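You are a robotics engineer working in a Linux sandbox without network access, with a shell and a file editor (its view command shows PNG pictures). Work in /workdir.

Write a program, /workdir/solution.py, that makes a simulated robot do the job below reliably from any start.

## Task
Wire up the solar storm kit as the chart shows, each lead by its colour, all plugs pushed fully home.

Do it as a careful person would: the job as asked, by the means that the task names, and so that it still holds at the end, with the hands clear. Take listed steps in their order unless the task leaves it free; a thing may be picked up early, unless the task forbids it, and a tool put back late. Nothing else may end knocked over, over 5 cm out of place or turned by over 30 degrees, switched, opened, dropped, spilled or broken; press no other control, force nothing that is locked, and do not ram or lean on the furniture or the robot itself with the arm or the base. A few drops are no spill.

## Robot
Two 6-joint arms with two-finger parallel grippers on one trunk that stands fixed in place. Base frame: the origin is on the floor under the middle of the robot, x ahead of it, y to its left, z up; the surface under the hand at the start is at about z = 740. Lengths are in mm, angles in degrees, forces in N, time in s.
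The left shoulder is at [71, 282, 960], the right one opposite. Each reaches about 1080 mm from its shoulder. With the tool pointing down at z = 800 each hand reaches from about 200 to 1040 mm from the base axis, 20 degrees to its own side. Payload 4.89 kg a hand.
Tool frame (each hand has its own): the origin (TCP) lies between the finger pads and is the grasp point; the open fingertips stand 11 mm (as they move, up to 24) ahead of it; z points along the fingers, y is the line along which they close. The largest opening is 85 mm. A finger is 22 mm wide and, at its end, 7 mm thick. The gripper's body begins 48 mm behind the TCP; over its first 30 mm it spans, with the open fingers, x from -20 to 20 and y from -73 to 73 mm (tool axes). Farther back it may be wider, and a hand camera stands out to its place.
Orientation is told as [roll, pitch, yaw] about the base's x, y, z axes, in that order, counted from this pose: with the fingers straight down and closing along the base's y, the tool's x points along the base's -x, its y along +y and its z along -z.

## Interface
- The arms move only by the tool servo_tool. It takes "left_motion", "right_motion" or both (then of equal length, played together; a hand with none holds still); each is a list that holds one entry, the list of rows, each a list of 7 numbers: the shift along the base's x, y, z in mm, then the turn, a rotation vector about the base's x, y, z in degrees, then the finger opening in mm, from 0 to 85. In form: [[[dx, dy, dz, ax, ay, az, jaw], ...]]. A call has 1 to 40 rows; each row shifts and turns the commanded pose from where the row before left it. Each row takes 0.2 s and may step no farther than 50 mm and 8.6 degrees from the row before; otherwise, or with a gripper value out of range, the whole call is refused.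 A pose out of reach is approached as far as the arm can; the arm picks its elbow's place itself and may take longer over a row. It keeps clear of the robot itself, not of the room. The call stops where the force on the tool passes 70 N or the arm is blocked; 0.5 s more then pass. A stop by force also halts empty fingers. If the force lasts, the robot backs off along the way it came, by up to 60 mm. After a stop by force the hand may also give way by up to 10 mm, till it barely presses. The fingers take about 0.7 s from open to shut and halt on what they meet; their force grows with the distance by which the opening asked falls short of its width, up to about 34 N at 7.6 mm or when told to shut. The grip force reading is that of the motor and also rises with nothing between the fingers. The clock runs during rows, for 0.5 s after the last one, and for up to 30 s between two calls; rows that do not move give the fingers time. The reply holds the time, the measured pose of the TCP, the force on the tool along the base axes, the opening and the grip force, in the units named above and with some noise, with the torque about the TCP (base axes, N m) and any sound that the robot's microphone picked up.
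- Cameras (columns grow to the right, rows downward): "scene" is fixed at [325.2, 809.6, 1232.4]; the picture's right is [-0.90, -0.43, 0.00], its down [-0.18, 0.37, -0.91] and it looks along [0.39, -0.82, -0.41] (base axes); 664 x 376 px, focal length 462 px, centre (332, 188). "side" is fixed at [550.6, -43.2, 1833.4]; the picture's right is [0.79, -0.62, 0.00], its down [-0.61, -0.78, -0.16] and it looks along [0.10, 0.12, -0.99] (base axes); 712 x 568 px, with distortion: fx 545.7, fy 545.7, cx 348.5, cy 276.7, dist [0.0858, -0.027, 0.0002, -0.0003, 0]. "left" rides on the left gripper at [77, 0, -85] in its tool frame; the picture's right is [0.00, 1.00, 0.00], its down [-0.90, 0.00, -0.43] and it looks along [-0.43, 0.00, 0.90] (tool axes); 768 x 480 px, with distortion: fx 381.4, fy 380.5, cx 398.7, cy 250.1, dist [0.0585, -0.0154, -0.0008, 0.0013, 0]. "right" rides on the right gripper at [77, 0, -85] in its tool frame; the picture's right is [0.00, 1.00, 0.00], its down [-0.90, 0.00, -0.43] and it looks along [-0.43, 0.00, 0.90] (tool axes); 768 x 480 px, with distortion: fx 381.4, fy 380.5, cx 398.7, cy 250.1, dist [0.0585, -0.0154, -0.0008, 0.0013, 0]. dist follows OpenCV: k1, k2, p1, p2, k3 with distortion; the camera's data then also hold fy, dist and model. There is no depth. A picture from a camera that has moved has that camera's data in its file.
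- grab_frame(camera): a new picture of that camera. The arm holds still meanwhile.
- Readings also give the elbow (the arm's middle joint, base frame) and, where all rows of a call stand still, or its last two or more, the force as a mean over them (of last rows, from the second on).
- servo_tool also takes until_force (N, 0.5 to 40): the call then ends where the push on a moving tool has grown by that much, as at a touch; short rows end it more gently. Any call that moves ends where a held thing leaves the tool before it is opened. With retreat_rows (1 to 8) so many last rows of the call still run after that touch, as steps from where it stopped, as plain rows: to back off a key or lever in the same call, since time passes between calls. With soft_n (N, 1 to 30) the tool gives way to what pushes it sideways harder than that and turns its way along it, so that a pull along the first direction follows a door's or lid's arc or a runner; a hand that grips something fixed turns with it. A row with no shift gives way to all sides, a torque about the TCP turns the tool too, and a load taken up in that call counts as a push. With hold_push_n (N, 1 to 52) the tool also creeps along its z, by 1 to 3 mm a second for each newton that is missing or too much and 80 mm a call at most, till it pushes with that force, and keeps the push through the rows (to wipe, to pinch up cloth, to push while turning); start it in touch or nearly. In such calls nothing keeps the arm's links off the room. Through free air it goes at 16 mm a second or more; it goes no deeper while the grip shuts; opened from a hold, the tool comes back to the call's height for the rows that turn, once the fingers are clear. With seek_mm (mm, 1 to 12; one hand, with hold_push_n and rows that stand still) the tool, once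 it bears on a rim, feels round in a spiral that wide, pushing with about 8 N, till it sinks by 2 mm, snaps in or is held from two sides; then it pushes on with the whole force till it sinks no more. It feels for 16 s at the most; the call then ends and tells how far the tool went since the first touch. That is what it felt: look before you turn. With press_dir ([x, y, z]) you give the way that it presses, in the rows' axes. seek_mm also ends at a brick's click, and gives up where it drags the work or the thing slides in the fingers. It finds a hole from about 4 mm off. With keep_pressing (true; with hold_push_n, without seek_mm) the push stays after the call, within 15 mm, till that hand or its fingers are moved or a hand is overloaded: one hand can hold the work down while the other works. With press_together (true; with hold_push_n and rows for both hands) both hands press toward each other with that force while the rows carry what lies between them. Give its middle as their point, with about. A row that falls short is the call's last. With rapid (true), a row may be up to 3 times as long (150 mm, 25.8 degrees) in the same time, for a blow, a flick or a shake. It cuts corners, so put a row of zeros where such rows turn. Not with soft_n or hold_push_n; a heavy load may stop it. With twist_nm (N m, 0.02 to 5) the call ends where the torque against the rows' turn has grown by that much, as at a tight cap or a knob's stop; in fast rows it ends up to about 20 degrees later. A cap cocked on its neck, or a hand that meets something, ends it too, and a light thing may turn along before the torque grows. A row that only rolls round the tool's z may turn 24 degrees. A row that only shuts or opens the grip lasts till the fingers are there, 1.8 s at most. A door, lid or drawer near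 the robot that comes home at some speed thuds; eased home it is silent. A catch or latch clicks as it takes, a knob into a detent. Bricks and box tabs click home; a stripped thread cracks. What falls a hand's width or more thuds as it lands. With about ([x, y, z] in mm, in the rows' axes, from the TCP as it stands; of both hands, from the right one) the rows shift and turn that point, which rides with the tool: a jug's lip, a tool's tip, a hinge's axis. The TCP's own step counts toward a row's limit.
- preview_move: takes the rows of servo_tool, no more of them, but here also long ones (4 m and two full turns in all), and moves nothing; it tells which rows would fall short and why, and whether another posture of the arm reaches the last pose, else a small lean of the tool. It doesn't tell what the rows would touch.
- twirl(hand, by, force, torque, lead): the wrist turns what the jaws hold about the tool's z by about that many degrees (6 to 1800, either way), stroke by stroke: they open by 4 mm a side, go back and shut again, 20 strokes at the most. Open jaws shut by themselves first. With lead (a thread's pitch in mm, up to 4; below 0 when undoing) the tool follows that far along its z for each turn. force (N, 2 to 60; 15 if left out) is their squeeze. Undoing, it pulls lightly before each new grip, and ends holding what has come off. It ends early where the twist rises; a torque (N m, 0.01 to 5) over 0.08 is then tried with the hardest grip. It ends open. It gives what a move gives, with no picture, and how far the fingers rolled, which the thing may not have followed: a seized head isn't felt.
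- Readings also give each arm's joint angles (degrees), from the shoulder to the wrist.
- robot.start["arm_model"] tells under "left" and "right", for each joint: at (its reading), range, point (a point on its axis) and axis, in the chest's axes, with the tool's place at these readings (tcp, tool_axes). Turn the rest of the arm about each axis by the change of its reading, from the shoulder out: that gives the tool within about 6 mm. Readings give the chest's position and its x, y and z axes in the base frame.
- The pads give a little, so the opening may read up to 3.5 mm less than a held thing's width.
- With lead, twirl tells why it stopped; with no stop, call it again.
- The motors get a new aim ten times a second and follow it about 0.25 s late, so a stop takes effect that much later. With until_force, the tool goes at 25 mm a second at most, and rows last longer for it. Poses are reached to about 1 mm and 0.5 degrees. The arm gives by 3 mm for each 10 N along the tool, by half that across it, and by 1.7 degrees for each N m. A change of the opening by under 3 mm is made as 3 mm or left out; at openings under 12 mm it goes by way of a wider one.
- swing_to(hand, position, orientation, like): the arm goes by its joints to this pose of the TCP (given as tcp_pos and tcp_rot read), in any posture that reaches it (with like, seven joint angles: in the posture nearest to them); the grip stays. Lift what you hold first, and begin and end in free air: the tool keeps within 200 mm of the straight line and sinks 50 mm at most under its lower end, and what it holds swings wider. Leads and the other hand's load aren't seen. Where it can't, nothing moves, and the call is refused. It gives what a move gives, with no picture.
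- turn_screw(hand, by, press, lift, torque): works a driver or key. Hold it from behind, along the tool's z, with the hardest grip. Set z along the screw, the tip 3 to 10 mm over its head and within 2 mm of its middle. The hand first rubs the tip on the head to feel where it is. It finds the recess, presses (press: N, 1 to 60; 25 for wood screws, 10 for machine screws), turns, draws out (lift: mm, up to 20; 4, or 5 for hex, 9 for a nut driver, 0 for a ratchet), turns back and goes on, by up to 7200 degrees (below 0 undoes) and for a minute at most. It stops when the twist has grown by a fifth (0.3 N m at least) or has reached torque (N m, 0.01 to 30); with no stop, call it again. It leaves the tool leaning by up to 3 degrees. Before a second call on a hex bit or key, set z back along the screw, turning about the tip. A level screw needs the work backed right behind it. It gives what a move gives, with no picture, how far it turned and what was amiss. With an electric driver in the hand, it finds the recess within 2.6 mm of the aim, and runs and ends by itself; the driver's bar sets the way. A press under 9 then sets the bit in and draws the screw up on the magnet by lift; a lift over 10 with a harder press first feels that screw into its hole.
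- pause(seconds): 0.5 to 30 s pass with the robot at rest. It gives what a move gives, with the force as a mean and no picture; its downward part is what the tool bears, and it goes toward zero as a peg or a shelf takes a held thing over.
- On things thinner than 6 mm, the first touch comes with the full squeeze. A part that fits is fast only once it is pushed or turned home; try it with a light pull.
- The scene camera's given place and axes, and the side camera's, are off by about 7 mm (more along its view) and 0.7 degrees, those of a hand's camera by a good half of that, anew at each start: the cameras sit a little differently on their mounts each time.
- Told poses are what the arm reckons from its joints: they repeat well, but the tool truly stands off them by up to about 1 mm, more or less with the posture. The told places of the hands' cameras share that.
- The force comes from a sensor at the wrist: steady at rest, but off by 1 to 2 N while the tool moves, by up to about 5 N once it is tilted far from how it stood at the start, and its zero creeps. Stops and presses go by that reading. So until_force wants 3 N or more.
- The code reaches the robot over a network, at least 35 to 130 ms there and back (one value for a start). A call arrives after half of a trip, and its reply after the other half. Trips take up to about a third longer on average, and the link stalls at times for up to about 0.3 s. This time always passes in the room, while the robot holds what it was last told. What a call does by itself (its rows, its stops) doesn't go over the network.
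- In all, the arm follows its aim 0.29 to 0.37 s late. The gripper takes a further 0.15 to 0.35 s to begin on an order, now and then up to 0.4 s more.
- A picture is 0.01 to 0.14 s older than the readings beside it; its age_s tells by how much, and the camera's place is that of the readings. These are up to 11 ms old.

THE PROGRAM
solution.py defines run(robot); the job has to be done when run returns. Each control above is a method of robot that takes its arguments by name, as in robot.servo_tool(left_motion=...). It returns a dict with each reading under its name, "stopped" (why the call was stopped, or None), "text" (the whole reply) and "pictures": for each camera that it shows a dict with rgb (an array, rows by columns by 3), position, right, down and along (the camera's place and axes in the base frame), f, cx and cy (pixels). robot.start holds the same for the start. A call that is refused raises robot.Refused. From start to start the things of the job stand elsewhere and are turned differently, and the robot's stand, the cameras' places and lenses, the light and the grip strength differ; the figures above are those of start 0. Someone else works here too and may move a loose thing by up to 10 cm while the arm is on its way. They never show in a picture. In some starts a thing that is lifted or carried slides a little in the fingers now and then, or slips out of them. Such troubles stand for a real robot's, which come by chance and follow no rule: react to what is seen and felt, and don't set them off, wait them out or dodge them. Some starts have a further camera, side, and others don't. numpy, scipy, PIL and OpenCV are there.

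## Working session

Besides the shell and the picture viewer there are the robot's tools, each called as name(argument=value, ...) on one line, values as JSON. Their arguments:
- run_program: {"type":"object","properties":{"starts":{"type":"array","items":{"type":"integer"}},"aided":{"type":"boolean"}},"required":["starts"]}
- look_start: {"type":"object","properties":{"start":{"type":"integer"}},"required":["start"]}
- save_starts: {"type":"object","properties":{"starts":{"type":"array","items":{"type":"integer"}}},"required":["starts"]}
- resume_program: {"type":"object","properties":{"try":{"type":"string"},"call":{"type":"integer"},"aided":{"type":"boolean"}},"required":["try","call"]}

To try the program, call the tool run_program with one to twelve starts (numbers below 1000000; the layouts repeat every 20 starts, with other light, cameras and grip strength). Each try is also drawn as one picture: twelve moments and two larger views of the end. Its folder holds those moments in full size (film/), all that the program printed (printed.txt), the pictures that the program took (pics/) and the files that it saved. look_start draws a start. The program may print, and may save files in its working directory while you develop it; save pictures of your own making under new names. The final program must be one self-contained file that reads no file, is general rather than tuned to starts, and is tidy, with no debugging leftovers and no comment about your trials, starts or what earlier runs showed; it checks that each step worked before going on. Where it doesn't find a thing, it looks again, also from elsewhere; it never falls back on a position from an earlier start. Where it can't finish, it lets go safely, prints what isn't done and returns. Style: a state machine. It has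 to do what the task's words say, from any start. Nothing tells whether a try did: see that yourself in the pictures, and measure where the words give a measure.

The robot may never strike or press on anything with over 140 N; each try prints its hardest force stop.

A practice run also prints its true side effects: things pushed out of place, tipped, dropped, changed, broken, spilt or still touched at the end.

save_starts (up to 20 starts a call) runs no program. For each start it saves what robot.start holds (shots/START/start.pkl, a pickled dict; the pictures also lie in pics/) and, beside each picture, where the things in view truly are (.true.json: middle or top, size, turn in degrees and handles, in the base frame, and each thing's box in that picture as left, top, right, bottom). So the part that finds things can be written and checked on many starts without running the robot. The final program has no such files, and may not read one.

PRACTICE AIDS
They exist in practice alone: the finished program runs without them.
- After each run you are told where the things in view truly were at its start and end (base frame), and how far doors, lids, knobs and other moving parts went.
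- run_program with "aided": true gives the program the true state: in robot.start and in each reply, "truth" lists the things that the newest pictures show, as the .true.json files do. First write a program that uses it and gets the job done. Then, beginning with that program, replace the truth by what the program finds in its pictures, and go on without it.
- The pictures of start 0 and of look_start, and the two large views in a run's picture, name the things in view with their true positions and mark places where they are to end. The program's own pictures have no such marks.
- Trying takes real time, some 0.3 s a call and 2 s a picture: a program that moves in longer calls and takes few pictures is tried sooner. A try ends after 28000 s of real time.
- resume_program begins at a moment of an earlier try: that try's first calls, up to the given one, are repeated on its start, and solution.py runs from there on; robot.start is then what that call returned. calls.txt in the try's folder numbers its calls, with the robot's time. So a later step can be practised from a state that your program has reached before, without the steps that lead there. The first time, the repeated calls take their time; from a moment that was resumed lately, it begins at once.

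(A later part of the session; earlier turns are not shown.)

View /workdir/v/a.png

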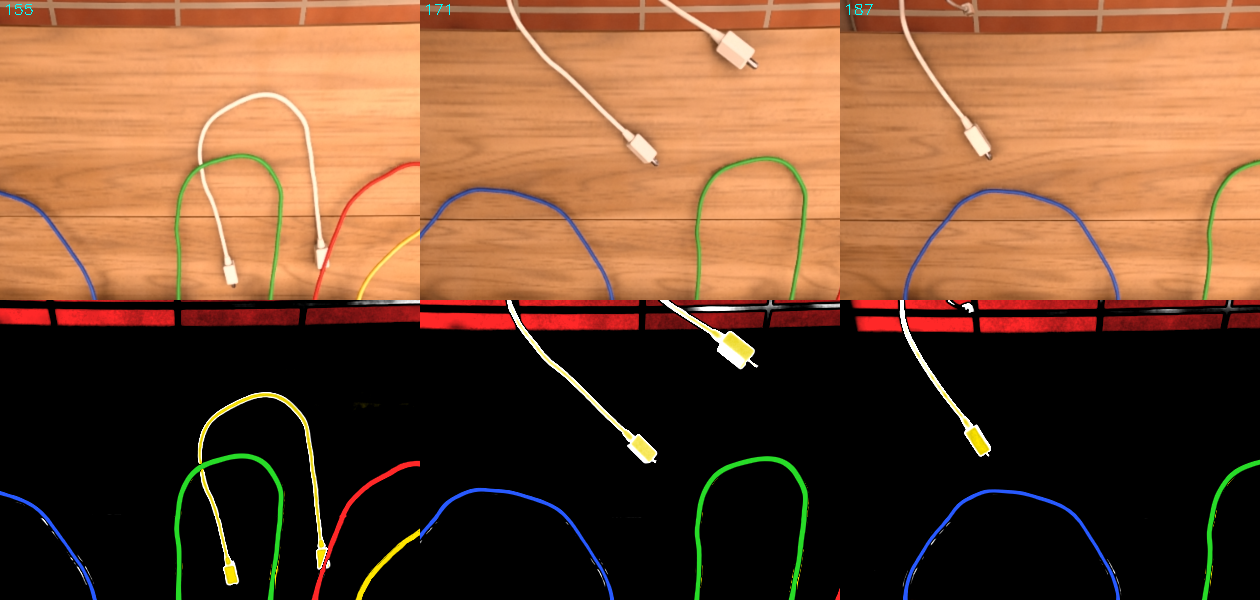

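```bash
cd /workdir && ls && wc -l src/* && cat build.sh && cat src/10_head.py src/20_view.py
```

```text
base.py
build.sh
cam.py
col0.py
dbg.py
exp1.py
exp2.py
exp3.py
final.py
layouts.pkl
layouts.py
lib.py
mock.py
mont.py
pics
plans.py
plot1.py
runs
shots
show.py
show2.py
showc.py
solution.py
src
start0
stat1.py
t1.py
t2.py
t3.py
t4.py
t5.py
t6.py
v
   77 src/10_head.py
   53 src/20_view.py
   99 src/30_row.py
   53 src/35_chart.py
   32 src/40_colour.py
  218 src/42_leads.py
  187 src/45_plan.py
   87 src/50_arm.py
  380 src/60_job.py
 1186 total
cd /workdir; cat src/*.py > final.py; cat final.py dbg.py > solution.py
"""Wires up the solar storm kit as its chart shows.

The hand cameras find the row of devices, measure the ten sockets and read the
chart. Then, lead by lead: draw it out if it lies under or against something, take
a plug by its sides, push it into its socket till it snaps, let go and look whether
it sits against the device. At the end all ten plugs are looked at once more.
Lengths are in mm, angles in degrees, forces in N; places are in the base frame.
"""
import itertools
import re
from collections import Counter
from dataclasses import dataclass
from enum import Enum, auto

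import cv2
import numpy as np
from scipy import ndimage, sparse
from scipy.optimize import least_squares
from scipy.sparse.csgraph import dijkstra
from scipy.spatial.transform import Rotation

COLOURS = ("red", "yellow", "white", "green", "blue")
TABLE_Z = 740.0
TABLE_DEPTH = 298.0  # from the devices' faces to the near edge
UP = np.array([0.0, 0.0, 1.0])
FINGERS_DOWN = np.diag([-1.0, 1.0, -1.0])

# The kit: its sockets from left to right, and about how far left of CELL each lies.
SOCKETS = ("PANEL", "BATTERY", "SUN", "CELL", "LOAD", "FEED", "ONE", "TWO", "LAMP", "RADIO")
SOCKET_SPACING = np.array([310.0, 175.0, 48.0, 0.0, -48.0, -149.0, -195.0, -241.0, -350.0, -475.0])
SOCKET_HEIGHT = 45.0
TABLE_ENDS = (-675.0, 555.0)  # left of CELL
PLUG_HALF = np.array([14.0, 6.5, 6.5])  # half of a plug's body: along the pin, across, up
PLUG_TAIL = 26.0  # from the body's middle to where the cable begins
PLUG_Z = TABLE_Z + PLUG_HALF[2]
PIN_LENGTH = 10.0
CABLE_Z = TABLE_Z + 3.5


def unit(v):
    return np.asarray(v, float) / np.linalg.norm(v)


def turn(roll=0.0, pitch=0.0, yaw=0.0):
    return Rotation.from_euler("xyz", [roll, pitch, yaw], degrees=True).as_matrix()


def tool_axes(roll=0.0, pitch=0.0, yaw=0.0):
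    return turn(roll, pitch, yaw) @ FINGERS_DOWN


def wrap(angle):
    return (angle + 180.0) % 360.0 - 180.0


def ramp(value, low, high):
    """0 at low and before it, 1 at high and beyond it."""
    return np.clip((value - low) / (high - low), 0, 1)


def flat(points):
    """Places as seen from above, as complex numbers x + iy."""
    return points[..., 0] + 1j * points[..., 1]


def heading(way):
    return np.angle(way, deg=True)


def ahead(yaw):
    return turn(yaw=yaw)[:, 0]


def gap(a, b):
    """The distance as seen from above."""
    return np.linalg.norm((np.asarray(a) - b)[..., :2], axis=-1)


# ---------------------------------------------------------------- cameras

class View:
    """One picture with its camera's place. `mount` corrects how the camera sits on the hand."""

    def __init__(self, picture, mount=None):
        self.rgb = np.ascontiguousarray(picture["rgb"][..., :3], np.float32)
        self.told_pos = np.array(picture["position"], float)
        u, _, vt = np.linalg.svd(np.array([picture[k] for k in ("right", "down", "along")], float))
        self.told_axes = u @ vt
        self.focal = np.array([picture["f"], picture.get("fy", picture["f"])], float)
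        self.centre = np.array([picture["cx"], picture["cy"]], float)
        self.dist = np.array(picture.get("dist", np.zeros(5)), float)
        self.set_mount(np.zeros(6) if mount is None else mount)

    def set_mount(self, mount):
        self.pos = self.told_pos + mount[:3] @ self.told_axes
        self.axes = Rotation.from_rotvec(mount[3:], degrees=True).as_matrix() @ self.told_axes

    def project(self, points):
        """Pixels of points; those far outside the view get a place well off the picture."""
        q = (np.asarray(points, float) - self.pos) @ self.axes.T
        depth = np.maximum(q[..., 2], 1e-3)
        x, y = np.clip(q[..., 0] / depth, -1.5, 1.5), np.clip(q[..., 1] / depth, -1.0, 1.0)
        k1, k2, p1, p2, k3 = self.dist
        r2 = x * x + y * y
        radial = 1 + r2 * (k1 + r2 * (k2 + r2 * k3))
        bent = np.stack([x * radial + 2 * p1 * x * y + p2 * (r2 + 2 * x * x),
                         y * radial + 2 * p2 * x * y + p1 * (r2 + 2 * y * y)], -1)
        return bent * self.focal + self.centre

    def rays(self, pixels):
        matrix = np.array([[self.focal[0], 0, self.centre[0]], [0, self.focal[1], self.centre[1]], [0, 0, 1]])
        flat = cv2.undistortPoints(np.asarray(pixels, float).reshape(-1, 1, 2), matrix, self.dist)[:, 0]
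        rays = np.c_[flat, np.ones(len(flat))] @ self.axes
        return rays / np.linalg.norm(rays, axis=1, keepdims=True)

    def on_plane(self, pixels, point, normal):
        rays = self.rays(pixels)
        return self.pos + rays * (np.dot(point - self.pos, normal) / (rays @ normal))[:, None]

    def sample(self, image, points, outside=0.0):
        """Values of a picture-sized image where a 2-D grid of points falls."""
        uv = self.project(points).astype(np.float32)
        return cv2.remap(image, uv[..., 0], uv[..., 1], cv2.INTER_LINEAR, borderValue=(outside,) * 4)


def grid(origin, down, across, rows, columns):
    """Points origin + r * down + c * across for all r in rows and c in columns."""
    return (np.asarray(origin, float) + np.multiply.outer(rows, np.asarray(down, float))[:, None]
            + np.multiply.outer(columns, np.asarray(across, float))[None])
```

```bash
cd /workdir && cat src/40_colour.py src/42_leads.py
```

```text
# ---------------------------------------------------------------- the leads' colours

def against_wood(view, face_x):
    """The logarithm of each pixel's red, green and blue over those of the wood near it."""
    tint = np.log(cv2.GaussianBlur(view.rgb, (0, 0), 0.6) + 8)
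    height, width = tint.shape[:2]
    pixels = np.mgrid[2:height:4, 2:width:4][::-1].reshape(2, -1).T
    small = tint[2::4, 2::4]
    depth = face_x - view.on_plane(pixels, TABLE_Z * UP, UP)[:, 0].reshape(small.shape[:2])
    table = (depth > 5) & (depth < TABLE_DEPTH - 10)
    table &= small[..., 0] > np.percentile(small[table, 0], 70) - 0.7
    off = small - np.median(small[table], axis=0)
    wood = table & (abs(off[..., 0] - off[..., 1]) < 0.15) & (abs(off[..., 2] - off[..., 1]) < 0.25)
    spread = 18 * view.focal[0] / (view.pos[2] - TABLE_Z) / 4
    weight = cv2.GaussianBlur(wood.astype(np.float32), (0, 0), spread)[..., None]
    ground = (cv2.GaussianBlur(small * wood[..., None], (0, 0), spread) + 0.02 * np.median(small[wood], axis=0)) / (weight + 0.02)
    return tint - cv2.resize(ground, (width, height))


def colour_scores(view, face_x):
    """For each pixel and each of COLOURS, 0 to 1: how well it shows that colour."""
    red, green, blue = np.moveaxis(against_wood(view, face_x), -1, 0)
    warm, cool = red - green, blue - green
    sallow = -cool - 1.6 * warm
    pale_yellow = ramp(sallow, 0.1, 0.28) * ramp(red, -0.04, 0.02) * ramp(green, 0.03, 0.1)
    deep_yellow = ramp(-cool - 2 * np.maximum(abs(warm) - 0.08, 0), 0.2, 0.5) * ramp(green, -0.7, -0.3)
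    return np.stack([ramp(warm + np.minimum(cool + 0.1, 0), 0.12, 0.35) * ramp(red, -0.7, -0.4),
                     np.maximum(pale_yellow, deep_yellow),
                     ramp(cool, 0.06, 0.18) * ramp(green, 0.0, 0.1) * ramp(red, -0.15, -0.04) * ramp(-sallow, -0.26, -0.12),
                     ramp(-warm - 1.5 * np.maximum(cool, 0), 0.15, 0.45) * ramp(-red, 0.03, 0.15),
                     ramp(np.minimum(cool, -2 * warm), 0.3, 0.7) * ramp(-red, 0.1, 0.3)], -1)

# ---------------------------------------------------------------- plugs and cables in a picture

@dataclass
class Plug:
    pos: np.ndarray
    yaw: float
    match: float = 1.0
    socket: int = None  # the socket that it sits in

    def at(self, along):
        return self.pos + along * ahead(self.yaw)


def plug_probes(margin):
    """Points in a plug's own axes: on its top, on its tail, `margin` outside its edges, beyond its pin."""
    top = np.array([[a, b, PLUG_HALF[2]] for a in np.linspace(-12.5, 12.5, 7) for b in (-4.8, 0, 4.8)])
    tail = np.array([[a, 0.0, 1.5] for a in (-19, -22, -25, -29, -33, -37)])
    rim = []
    for axis, count in enumerate((7, 5, 3)):
        for t, *sides in itertools.product(np.linspace(-0.9, 0.9, count), (-1, 1), (-1, 1)):
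            rim.append(np.insert(np.delete(PLUG_HALF + margin, axis) * sides, axis, t * PLUG_HALF[axis]))
    rim += [[a, side * (4.5 + margin), 0.0] for a in (-21, -25) for side in (-1, 1)]
    beyond = np.array([[a, b, 0.0] for a in (29, 34) for b in (-4, 0, 4)])
    return top, tail, np.array(rim), beyond


def hidden_by_plug(points, eye, margin):
    """Which points (in a plug's axes) lie on a line from the eye through its body or tail."""
    rays = points - eye
    hidden = np.zeros(len(points), bool)
    for middle, half in (([0, 0, 0], PLUG_HALF), ([-26, 0, 0], np.array([12.0, 3.5, 3.5]))):
        cuts = (np.array([-half - 0.7 * margin, half + 0.7 * margin]) + middle - eye)[:, None] / (rays + 1e-9)
        hidden |= cuts.min(0).max(1) < cuts.max(0).min(1)
    return hidden


def fit_plug(view, body, cable, guess, yaws, shifts, margin):
    """The best match of a level plug among the guess's turns and shifts, in a body's and a cable's colour scores."""
    top, tail, rim, beyond = plug_probes(margin)
    places, yaws = guess.pos + shifts, guess.yaw + np.asarray(yaws, float)
    matches = []
    for yaw in yaws:
        axes = turn(yaw=yaw)
        around = rim[~hidden_by_plug(rim, (view.pos - guess.pos) @ axes, margin)]
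        on_top, on_tail, beside, in_front = (
            view.sample(image, places[:, None] + probes @ axes.T).mean(1)
            for image, probes in ((body, top), (cable, tail), (body, around), (cable, beyond)))
        matches.append(on_top * (0.5 + 0.5 * on_tail) - beside - 0.3 * in_front)
    matches = np.array(matches)
    turned, shifted = np.unravel_index(matches.argmax(), matches.shape)
    weights = np.clip(matches - matches.max() + 0.04, 0, None)
    weights *= np.outer(abs(yaws - yaws[turned]) < 10, gap(places, places[shifted]) < 5)
    weights /= weights.sum()
    return Plug(weights.sum(0) @ places, wrap(weights.sum(1) @ yaws), matches.max())


def square(reach, step):
    ticks = np.arange(-reach, reach + step / 2, step)
    return grid(np.zeros(3), [1, 0, 0], [0, 1, 0], ticks, ticks).reshape(-1, 3)


def cheapest_ways(cost, start):
    """For each cell of a map of costs: the price of the cheapest way from start, and the cell before it."""
    index = np.arange(cost.size).reshape(cost.shape)
    links = [(index[:, :-1], index[:, 1:], 1.0), (index[:-1], index[1:], 1.0),
             (index[:-1, :-1], index[1:, 1:], 1.414), (index[:-1, 1:], index[1:, :-1], 1.414)]
    sources, targets, prices = (np.concatenate(part) for part in zip(*(
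        (a.ravel(), b.ravel(), length * (cost.flat[a.ravel()] + cost.flat[b.ravel()])) for a, b, length in links)))
    graph = sparse.csr_matrix((prices, (sources, targets)), shape=(cost.size, cost.size))
    return dijkstra(graph, directed=False, indices=index[start], return_predecessors=True)


def resample(points, step):
    run = np.r_[0, np.cumsum(np.linalg.norm(np.diff(points, axis=0), axis=1))]
    return np.stack([np.interp(np.arange(0, run[-1] + 1e-6, step), run, axis) for axis in points.T], -1)


@dataclass
class Lead:
    """A lead as seen: its two plugs, the cable from the first to the second, and what lies over it."""
    colour: str
    plugs: list
    path: np.ndarray  # a point for each mm
    under: set  # the colours of the leads that lie over it

    def whole(self):
        return all(plug.match > 0 for plug in self.plugs)

    def outline(self):
        return np.vstack([self.plugs[0].pos, self.path, self.plugs[1].pos])

    def reverse(self):
        self.plugs, self.path = self.plugs[::-1], self.path[::-1]

    def runs_rightward(self):
        """Whether the first plug belongs on the left if the loop is to stay untwisted."""
        line = flat(self.outline())
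        area = (line.conj() * np.roll(line, -1)).imag.sum() / 2
        return area + 30 * (line[0] - line[-1]).imag > 0


class Sight:
    """What one picture shows of the leads, mapped onto the table."""

    CELL = 2.0

    def __init__(self, view, sockets):
        self.view, self.sockets = view, sockets
        self.face_x = sockets[:, 0].mean()
        scores = colour_scores(view, self.face_x)
        self.scores = {colour: np.ascontiguousarray(scores[..., k]) for k, colour in enumerate(COLOURS)}
        ends = np.clip(view.pos[1] + np.array([-520, 520]), *(sockets[3, 1] + np.array(TABLE_ENDS)))
        self.points = grid([self.face_x, 0, CABLE_Z], [-1, 0, 0], [0, 1, 0],
                           np.arange(0, TABLE_DEPTH, self.CELL), np.arange(*ends, self.CELL))
        self.depth = self.face_x - self.points[..., 0]
        self.unseen = view.sample(np.zeros_like(scores[..., 0]), self.points, 1.0) > 0
        self.unseen |= self.depth > TABLE_DEPTH - 7
        self.maps = {colour: view.sample(image, self.points) * ~self.unseen * (self.depth > 7)
                     for colour, image in self.scores.items()}

    def body_scores(self, colour):
        """In a glare, a yellow plug's top is white."""
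        return np.clip(self.scores[colour] + self.scores["white"] * (colour == "yellow"), 0, 1)

    def cell(self, place):
        """The map's row and column for places x + iy."""
        offset = (place - flat(self.points[0, 0])) / self.CELL
        return (np.clip(np.rint(-offset.real), 0, self.points.shape[0] - 1).astype(int),
                np.clip(np.rint(offset.imag), 0, self.points.shape[1] - 1).astype(int))

    def cell_behind(self, point):
        """The map's cell that a point hides from the camera."""
        ray = point - self.view.pos
        return self.cell(flat(point + ray * (CABLE_Z - point[2]) / ray[2]))

    def refit(self, colour, plug):
        """A plug found anew from close by, near where it was thought to be."""
        body, cable = self.body_scores(colour), self.scores[colour]
        plug = fit_plug(self.view, body, cable, plug, np.arange(-24, 25, 6), square(16, 2), 3.0)
        return fit_plug(self.view, body, cable, plug, np.arange(-6, 6.1, 1.5), square(3, 0.5), 1.0)

    def plug_in(self, colour, socket):
        """The plug of a colour that sticks in a socket, home or not; None if there is none."""
        home = Plug(self.sockets[socket] - [PLUG_HALF[0], 0, 0], 0.0)
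        shifts = grid(np.zeros(3), [1, 0, 0], [0, 1, 0], np.arange(-12, 4.1, 0.5), np.arange(-2, 2.1, 0.5))
        plug = fit_plug(self.view, self.scores[colour], self.scores[colour], home, [0], shifts.reshape(-1, 3), 1.0)
        return Plug(plug.pos, 0.0, plug.match, socket) if plug.match > 0.35 else None

    def cable_near(self, colour, point, yaw):
        """The middle of the cable that runs along yaw within 15 mm beside a point; None if there is none."""
        offsets = np.arange(-15, 15.1, 0.5)
        strip = grid(point, ahead(yaw), ahead(yaw + 90), np.arange(-3, 3.1), offsets)
        labels, count = ndimage.label(self.view.sample(self.scores[colour], strip).mean(0) > 0.4)
        middles = [offsets[labels == k].mean() for k in range(1, count + 1)]
        return point + min(middles, key=abs) * ahead(yaw + 90) if middles else None

    def loose_plugs(self, colour):
        """The plugs of a colour that lie on the table, the best match first."""
        body, cable = self.body_scores(colour), self.scores[colour]
        points = self.points + (PLUG_Z + PLUG_HALF[2] - CABLE_Z) * UP
        thick = cv2.GaussianBlur(self.view.sample(body, points), (0, 0), 4.5 / self.CELL) * ~self.unseen
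        thick *= (self.depth > 11) & (self.depth < TABLE_DEPTH - 14)
        thick *= cv2.dilate(self.maps[colour], np.ones((15, 15))) > 0.5
        peaks = np.argwhere((thick == ndimage.maximum_filter(thick, 13)) & (thick > 0.5))
        found = []
        for row, column in sorted(peaks, key=lambda peak: -thick[tuple(peak)])[:6]:
            plug = Plug(points[row, column] - PLUG_HALF[2] * UP, 0.0)
            plug = fit_plug(self.view, body, cable, plug, np.arange(0, 360, 15), square(9, 3), 4.0)
            found.append(fit_plug(self.view, body, cable, plug, np.arange(-9, 10, 3), square(3, 1), 2.0))
        plugs = []
        for plug in sorted(found, key=lambda p: -p.match):
            if plug.match > 0.57 and all(gap(plug.pos, other.pos) > 18 for other in plugs):
                plugs.append(plug)
        return plugs

    def lead(self, colour, seated):
        """Follows the cable from plug to plug; it may pass under others or out of sight.

        Where the second plug isn't made out, the cable's far end stands for it, with a match of 0.
        """
        plugs = (seated + self.loose_plugs(colour))[:2]
        if not plugs:
            return None
        own = ramp(cv2.GaussianBlur(self.maps[colour], (0, 0), 0.8), 0.05, 0.8)
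        others = np.max([m for c, m in self.maps.items() if c != colour], axis=0)
        cost = np.where(self.unseen | (self.depth < 8), 3.0, np.exp(4.0 * (1 - np.maximum(own, 0.4 * others))))
        price, before = cheapest_ways(cost, self.cell_behind(plugs[0].at(-PLUG_TAIL)))
        if len(plugs) == 2:
            cells = [np.ravel_multi_index(self.cell_behind(plugs[1].at(-PLUG_TAIL)), cost.shape)]
        else:
            cells = [np.argmax(price * (price < 1500) * (own.ravel() > 0.7))]
        while before[cells[-1]] >= 0:
            cells.append(before[cells[-1]])
        path = ndimage.gaussian_filter1d(self.points.reshape(-1, 3)[cells[::-1]], 2, axis=0, mode="nearest")
        path = resample(path, 1.0)
        if len(plugs) == 1:
            if price[cells[0]] >= 1500 or len(path) < 60:
                return None
            plugs.append(Plug(path[-1], heading(flat(path[-1] - path[-20])), 0.0))
        return Lead(colour, plugs, path, self.lying_over(colour, plugs, path))

    def lying_over(self, colour, plugs, path):
        """The colours that hide a lead somewhere and run on beside it."""
        tops = [[plug.at(a) + PLUG_HALF[2] * UP * (a > -14) for a in np.arange(12, -PLUG_TAIL, -1)] for plug in plugs]
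        line = np.vstack([tops[0], path, tops[1][::-1]])
        along = {c: ndimage.uniform_filter1d(self.view.sample(image, line[None])[0], 3) for c, image in self.scores.items()}
        depth = self.face_x - line[:, 0]
        over_table = (depth > 12) & (depth < TABLE_DEPTH - 8) & (line[:, 2] < TABLE_Z + 20)
        ring = 18 * np.array([ahead(yaw) for yaw in range(0, 360, 6)])
        found = set()
        for other in set(COLOURS) - {colour}:
            hidden = line[(along[other] > along[colour] + 0.3) & over_table]
            around = (hidden[:, None] + ring).reshape(-1, 3)
            around = around[gap(around[:, None], line[::3]).min(1, initial=99) > 10]
            if len(around) and self.maps[other][self.cell(flat(around))].max() > 0.5:
                found.add(other)
        return found
```

```bash
cd /workdir && cat src/45_plan.py src/50_arm.py
```

```text
# ---------------------------------------------------------------- what to do with a lead

GRIP_PITCH = -18.0
GRIP = np.array([-12.0, 0.0, 21.7])  # the TCP from the middle of a held plug, in the plug's axes
CABLE_GRIP_Z = TABLE_Z + 25.6
MAX_YAW = 130.0
TAUT = 338.0  # from this distance on, one plug drags the other
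GRIPPER = np.array([[x * a, y * b, z] for x, y, z in ((11, 20, 24), (20, 73, -48), (40, 73, -78)) for a in (-1, 1)
                    for b in (-1, 1)] + [[110, -55, -80], [110, 55, -80]], float)  # its corners, in tool axes


@dataclass
class Slide:
    """A pull on a cable: the grip's place and yaw at the start and at the end."""
    start: np.ndarray
    start_yaw: float
    end: np.ndarray
    end_yaw: float


def loop_height(depth):
    """How high a plugged lead's loop hangs over the table, this far before the devices."""
    return np.clip(SOCKET_HEIGHT - 0.3 * (depth - 40), 10, SOCKET_HEIGHT)


def would_cover(sockets, lead):
    """Whether a loop between two sockets would come down on a lead."""
    span = gap(*sockets)
    depth, aside = ((sockets.mean(0) - lead.outline())[:, :2] / [250 - 0.4 * span, span / 2 + 18]).T
    return bool((depth ** 2 + aside ** 4 < 1).any())


def trail(nodes, runs, grip, ends):
    """Where the nodes of a lead come to lie as the one with the index grip is drawn to each of the ends."""
    reach = np.maximum(abs(nodes - nodes[grip]), np.minimum(0.86 * abs(runs - runs[grip]), TAUT - 20))
    places = np.tile(nodes, (len(ends), 1))
    for share in np.linspace(0, 1, 13)[1:]:
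        hand = nodes[grip] + share * (ends[:, None] - nodes[grip])
        places = hand + (places - hand) * np.minimum(1, reach / (abs(places - hand) + 1e-6))
    return places


class Planner:
    """Weighs plugging one end of a lead against drawing the lead to a better place first.

    Places are complex numbers x + iy. The lead's first plug goes to the left one of its sockets.
    A cost of 1 is about the trouble of one more pull. `leeway` is by how much the fingers may crowd other leads.
    """

    PLUG_HAND = flat(GRIPPER @ tool_axes(pitch=GRIP_PITCH).T + GRIP)
    CABLE_HAND = flat(GRIPPER @ tool_axes().T)

    def __init__(self, sight, lead, wiring, seated, refused, leeway):
        self.sight, self.lead, self.refused, self.leeway = sight, lead, np.array(refused, complex), leeway
        self.seats = flat(sight.sockets[list(wiring[lead.colour])]) - PLUG_HALF[0]
        self.loose = np.array([plug.socket is None for plug in lead.plugs])
        self.yaws = np.array([plug.yaw for plug in lead.plugs])
        steps = np.linspace(0, len(lead.path) - 1, len(lead.path) // 20 + 2).astype(int)
        self.nodes = flat(np.vstack([lead.plugs[0].pos, lead.path[steps], lead.plugs[1].pos]))
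        self.runs = np.r_[-PLUG_TAIL, steps, steps[-1] + PLUG_TAIL]
        others = {colour: pair for colour, pair in wiring.items() if colour != lead.colour}
        lying = {colour: self.lying_mask(colour) for colour, pair in others.items() if not seated.issuperset(pair)}
        hanging = {colour: self.hanging_mask(colour, seated.intersection(pair))
                   for colour, pair in others.items() if not seated.isdisjoint(pair)}
        self.to_lying, self.to_hanging = self.distances(lying.values()), self.distances(hanging.values())
        self.to_upper = self.distances(mask for masks in (lying, hanging) for c, mask in masks.items() if c in lead.under)

    def lying_mask(self, colour):
        """Another lead's cells, without the glints on this lead's plugs."""
        mask = (self.sight.maps[colour] > 0.5).astype(np.uint8)
        for plug in self.lead.plugs:
            ends = [tuple(int(v) for v in self.sight.cell_behind(plug.at(a) + 3 * UP)[::-1]) for a in (-PLUG_TAIL, 20)]
            cv2.line(mask, *ends, 0, 10)
        return mask > 0

    def hanging_mask(self, colour, sockets):
        """The cells beneath a plugged lead."""
        sight = self.sight
        points = sight.points + (TABLE_Z + loop_height(sight.depth) - CABLE_Z)[..., None] * UP
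        mask = (sight.view.sample(sight.scores[colour], points) > 0.5) & (sight.depth > 55) & ~sight.unseen
        for socket in sockets:
            mask |= (sight.depth <= 55) & (abs(points[..., 1] - sight.sockets[socket, 1]) < 6)
        return mask

    def distances(self, masks):
        """A function that tells how far places are from the masks' cells; specks don't count."""
        taken = np.zeros(self.sight.depth.shape, bool)
        for mask in masks:
            labels, _ = ndimage.label(mask, np.ones((3, 3)))
            taken |= mask & (np.bincount(labels.ravel())[labels] > 10)
        field = np.minimum(cv2.distanceTransform((~taken).astype(np.uint8), cv2.DIST_L2, 5), 200) * self.sight.CELL
        return lambda places: field[self.sight.cell(places)] + self.leeway

    def room(self, places, yaws, hand):
        """How far a hand at these places and yaws keeps from the devices, the wall and its wrist's stop."""
        corners = places[..., None] + np.exp(1j * np.radians(yaws))[..., None] * hand
        wall = self.sight.sockets[3, 1] + TABLE_ENDS[0]
        return np.minimum.reduce([self.sight.face_x - 3 - corners.real.max(-1), corners.imag.min(-1) - wall,
                                  MAX_YAW - abs(yaws)])

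    def margin(self, places, yaws):
        """How much room there is to spare for gripping plugs that lie so."""
        way = np.exp(1j * np.radians(yaws))
        return np.minimum.reduce([self.to_lying(places - 4 * way) - 19, self.to_hanging(places - 10 * way) - 28,
                                  self.room(places, wrap(yaws), self.PLUG_HAND),
                                  places.real - (self.sight.face_x - TABLE_DEPTH + 16)])

    def refusals(self, places):
        return (abs(places[..., None] - self.refused) < 16).sum(-1)

    def plugging_costs(self, shapes, yaws, doubt):
        """For each shape (a row of nodes) and its plugs' yaws: the cost of plugging either end next."""
        plugs = shapes[:, [0, -1]]
        costs = np.full(plugs.shape, np.inf)
        for end in np.flatnonzero(self.loose):
            rest = shapes[:, abs(self.runs - self.runs[[0, -1]][end]) > 70]
            margin = np.minimum(self.margin(plugs[:, end], yaws[:, end]), abs(rest - plugs[:, [end]]).min(1, initial=99) - 25)
            costs[:, end] = (3 * ramp(margin, doubt, 0) + self.refusals(plugs[:, end])
                             + 0.3 * ramp(abs(wrap(yaws[:, end])), 50, MAX_YAW))
            if self.loose.all():
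                costs[:, end] += self.aftermath(end, plugs[:, 1 - end], yaws[:, 1 - end], doubt)
        return costs

    def aftermath(self, end, places, yaws, doubt):
        """The cost of how the other plug, now at places and yaws, will lie once this end is plugged."""
        away = places - self.seats[end]
        way, dragged, stretch = away / abs(away), np.maximum(abs(away) - TAUT, 0), ramp(abs(away), 190, TAUT)
        left_at = places - dragged * way
        margin = self.margin(left_at, yaws + 0.75 * stretch * wrap(heading(away) - yaws))
        tail = left_at[:, None] - way[:, None] * np.arange(30, 110, 15)
        return (ramp(margin, doubt + 6 * stretch + 0.2 * dragged, 0) + dragged / 300 + abs(away) / 3000
                + 1.2 * ramp(away.imag * (1 if end else -1), 70, 40)
                + 0.5 * stretch * ramp(self.to_hanging(tail).min(1), 16, 8))

    def best_plug(self):
        """The cost and the index of the end to plug as the lead lies; the cost is infinite if neither can be gripped."""
        costs = self.plugging_costs(self.nodes[None], self.yaws[None], 2.0)[0]
        unseen = np.array([plug.match == 0 for plug in self.lead.plugs])
        costs += unseen.any() + 2.0 * bool(self.lead.under)
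        costs[unseen | (self.margin(self.nodes[[0, -1]], self.yaws) < 0)] = np.inf
        return costs.min(), int(costs.argmin())

    def handles(self):
        """The nodes where the cable can be gripped, each with the cable's heading there."""
        for k in range(2, len(self.nodes) - 2):
            place, from_ends = self.nodes[k], abs(self.runs[[0, -1]] - self.runs[k])
            beside = abs(self.nodes - place)[abs(self.runs - self.runs[k]) > 50].min(initial=99)
            if (self.sight.maps[self.lead.colour][self.sight.cell(place)] > 0.4 and beside > 28
                    and 25 < self.sight.face_x - place.real < TABLE_DEPTH - 14 and (from_ends[~self.loose] > 210).all()
                    and self.to_lying(place) > 21 and self.to_hanging(place) > 28):
                yield k, heading(self.nodes[k + 1] - self.nodes[k - 1])

    def slides(self, k, cable_yaw):
        """The cost and the best of the pulls that begin at node k."""
        face_x, start = self.sight.face_x, self.nodes[k]
        ends = np.add.outer(face_x - np.arange(70, 411, 20), 1j * (start.imag + np.arange(-420, 421, 30))).ravel()
        shapes = trail(self.nodes, self.runs, k, ends)
        plugs = shapes[:, [0, -1]]
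        moved = abs(plugs - self.nodes[[0, -1]])
        turned = ramp(moved, 5, 60) * wrap(heading(plugs - ends[:, None]) - heading(self.nodes[[0, -1]] - start))
        if self.loose.all():  # the stiff cable keeps its plugs apart
            middle = plugs.mean(1)
            lack = np.maximum(80 - abs(plugs[:, 0] - plugs[:, 1]), 0) * ramp(moved.min(1), 5, 60)
            shapes[:, [0, -1]] += (0.5j * lack * np.exp(1j * np.angle(middle - ends)))[:, None] * [1, -1]
        twist = np.clip(turned[:, self.loose].mean(1), -70, 70)
        start_yaw = wrap(2 * cable_yaw + twist) / 2 - twist / 2
        track = start + np.outer(ends - start, np.linspace(0, 1, 25))
        depth = face_x - shapes[:, [0, -1]].real
        allowed = ((moved[:, self.loose].max(1) > 25) & (moved[:, ~self.loose] < 1).all(1)
                   & (depth.mean(1) < 228) & (depth.max(1) < 258) & (ends.real > 280)
                   & (ends.imag < self.sight.sockets[3, 1] + TABLE_ENDS[1] - 60)
                   & (self.to_hanging(track).min(1) > 26)
                   & (self.room(np.full_like(ends, start), start_yaw, self.CABLE_HAND) > 0)
                   & (self.room(ends, start_yaw + twist, self.CABLE_HAND) > 0))
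        covered = np.minimum(self.to_upper(shapes), np.where(abs(shapes - self.nodes) > 10, self.to_hanging(shapes), 99))
        costs = (self.plugging_costs(shapes, self.yaws + turned, 18.0).min(1) + 2 * ramp(covered.min(1), 35, 8)
                 + abs(ends - start) / 1500 + 0.15 * (self.to_lying(track).min(1) < 12) + self.refusals(start)
                 + 0.6 * ramp(abs(self.runs[k] - self.runs.mean()), 30, 200) * self.loose.all())
        costs[~allowed] = np.inf
        best = costs.argmin()
        return costs[best], Slide(np.array([start.real, start.imag, CABLE_Z]), start_yaw[best],
                                  np.array([ends[best].real, ends[best].imag, CABLE_Z]), start_yaw[best] + twist[best])

    def best_slide(self):
        return min((self.slides(*handle) for handle in self.handles()), key=lambda s: s[0], default=(np.inf, None))


# ---------------------------------------------------------------- arms

class Arm:
    """One arm with its hand camera. `pos`, `axes` and `jaw` are what it was last told."""

    CAMERA = np.array([77.0, 0.0, -85.0])
    TRAVEL_Z = 880.0

    def __init__(self, robot, side, sounds):
        self.robot, self.side, self.sounds = robot, side, sounds
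        self.reply = robot.start
        self.pos, self.axes = self.measured()
        self.jaw = 85.0
        self.mount = np.zeros(6)

    def read(self, name):
        return np.array(self.reply[f"{self.side}_{name}"], float)

    def measured(self):
        return self.read("tcp_pos"), tool_axes(*self.read("tcp_rot"))

    def listen(self, reply):
        for line in reply["text"].splitlines():
            if line.startswith("heard"):
                self.sounds.extend(re.findall("snap|pop", line))
        return reply

    def servo(self, rows, **options):
        """Plays the rows; True if they ran to their end."""
        for first in range(0, len(rows), 40):
            motion = {f"{self.side}_motion": [rows[first:first + 40]]}
            self.reply = self.listen(self.robot.servo_tool(**motion, **options))
            if self.reply["stopped"]:
                break
        if self.reply["stopped"] or "hold_push_n" in options:
            self.pos, self.axes = self.measured()
        return not self.reply["stopped"]

    def travel(self, poses, jaw=None, step=45.0, rest=0, **options):
        """Goes in straight lines through the poses (place, axes); True if nothing stopped it."""
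        self.jaw = self.jaw if jaw is None else float(jaw)
        rows = []
        for pos, axes in poses:
            shift = np.asarray(pos, float) - self.pos
            spin = Rotation.from_matrix(axes @ self.axes.T).as_rotvec(degrees=True)
            count = int(np.ceil(max(np.linalg.norm(shift) / step, np.linalg.norm(spin) / 8.0) - 1e-6))
            rows += [[*(shift / count).tolist(), *(spin / count).tolist(), self.jaw] for _ in range(count)]
            self.pos, self.axes = np.array(pos, float), axes
        return self.servo(rows + [[0.0] * 6 + [self.jaw]] * max(rest, not rows), **options)

    def move(self, pos, **options):
        return self.travel([(pos, self.axes)], **options)

    def fly(self, pos, axes, jaw=None):
        """Goes to a pose by way of a height that clears the leads; True if it has come to rest there."""
        def above(place):
            return np.r_[place[:2], max(place[2], self.TRAVEL_Z)]

        def arrived():
            place, turned = self.measured()
            return np.linalg.norm(place - pos) < 2.5 and Rotation.from_matrix(turned @ axes.T).magnitude() < 0.03

        ran = self.travel([(above(self.pos), self.axes), (above(pos), axes), (pos, axes)], jaw, rest=1)
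        if ran and not arrived():
            self.travel([], rest=2)
            self.pos, self.axes = self.measured()
            self.travel([(pos, axes)], rest=1)
        return arrived()

    def grip(self, jaw):
        """Sets the fingers and tells their opening."""
        self.travel([], jaw)
        return float(self.read("opening"))

    def lower(self, pos):
        """Comes down till it touches something; tells how far above pos it stays."""
        self.move(pos, step=5, until_force=5)
        return self.measured()[0][2] - pos[2]

    def look(self):
        return View(self.listen(self.robot.grab_frame(camera=self.side))["pictures"][self.side], self.mount)

    def look_from(self, camera, axes):
        self.fly(camera - axes @ self.CAMERA, axes, 85)
        return self.look()
```

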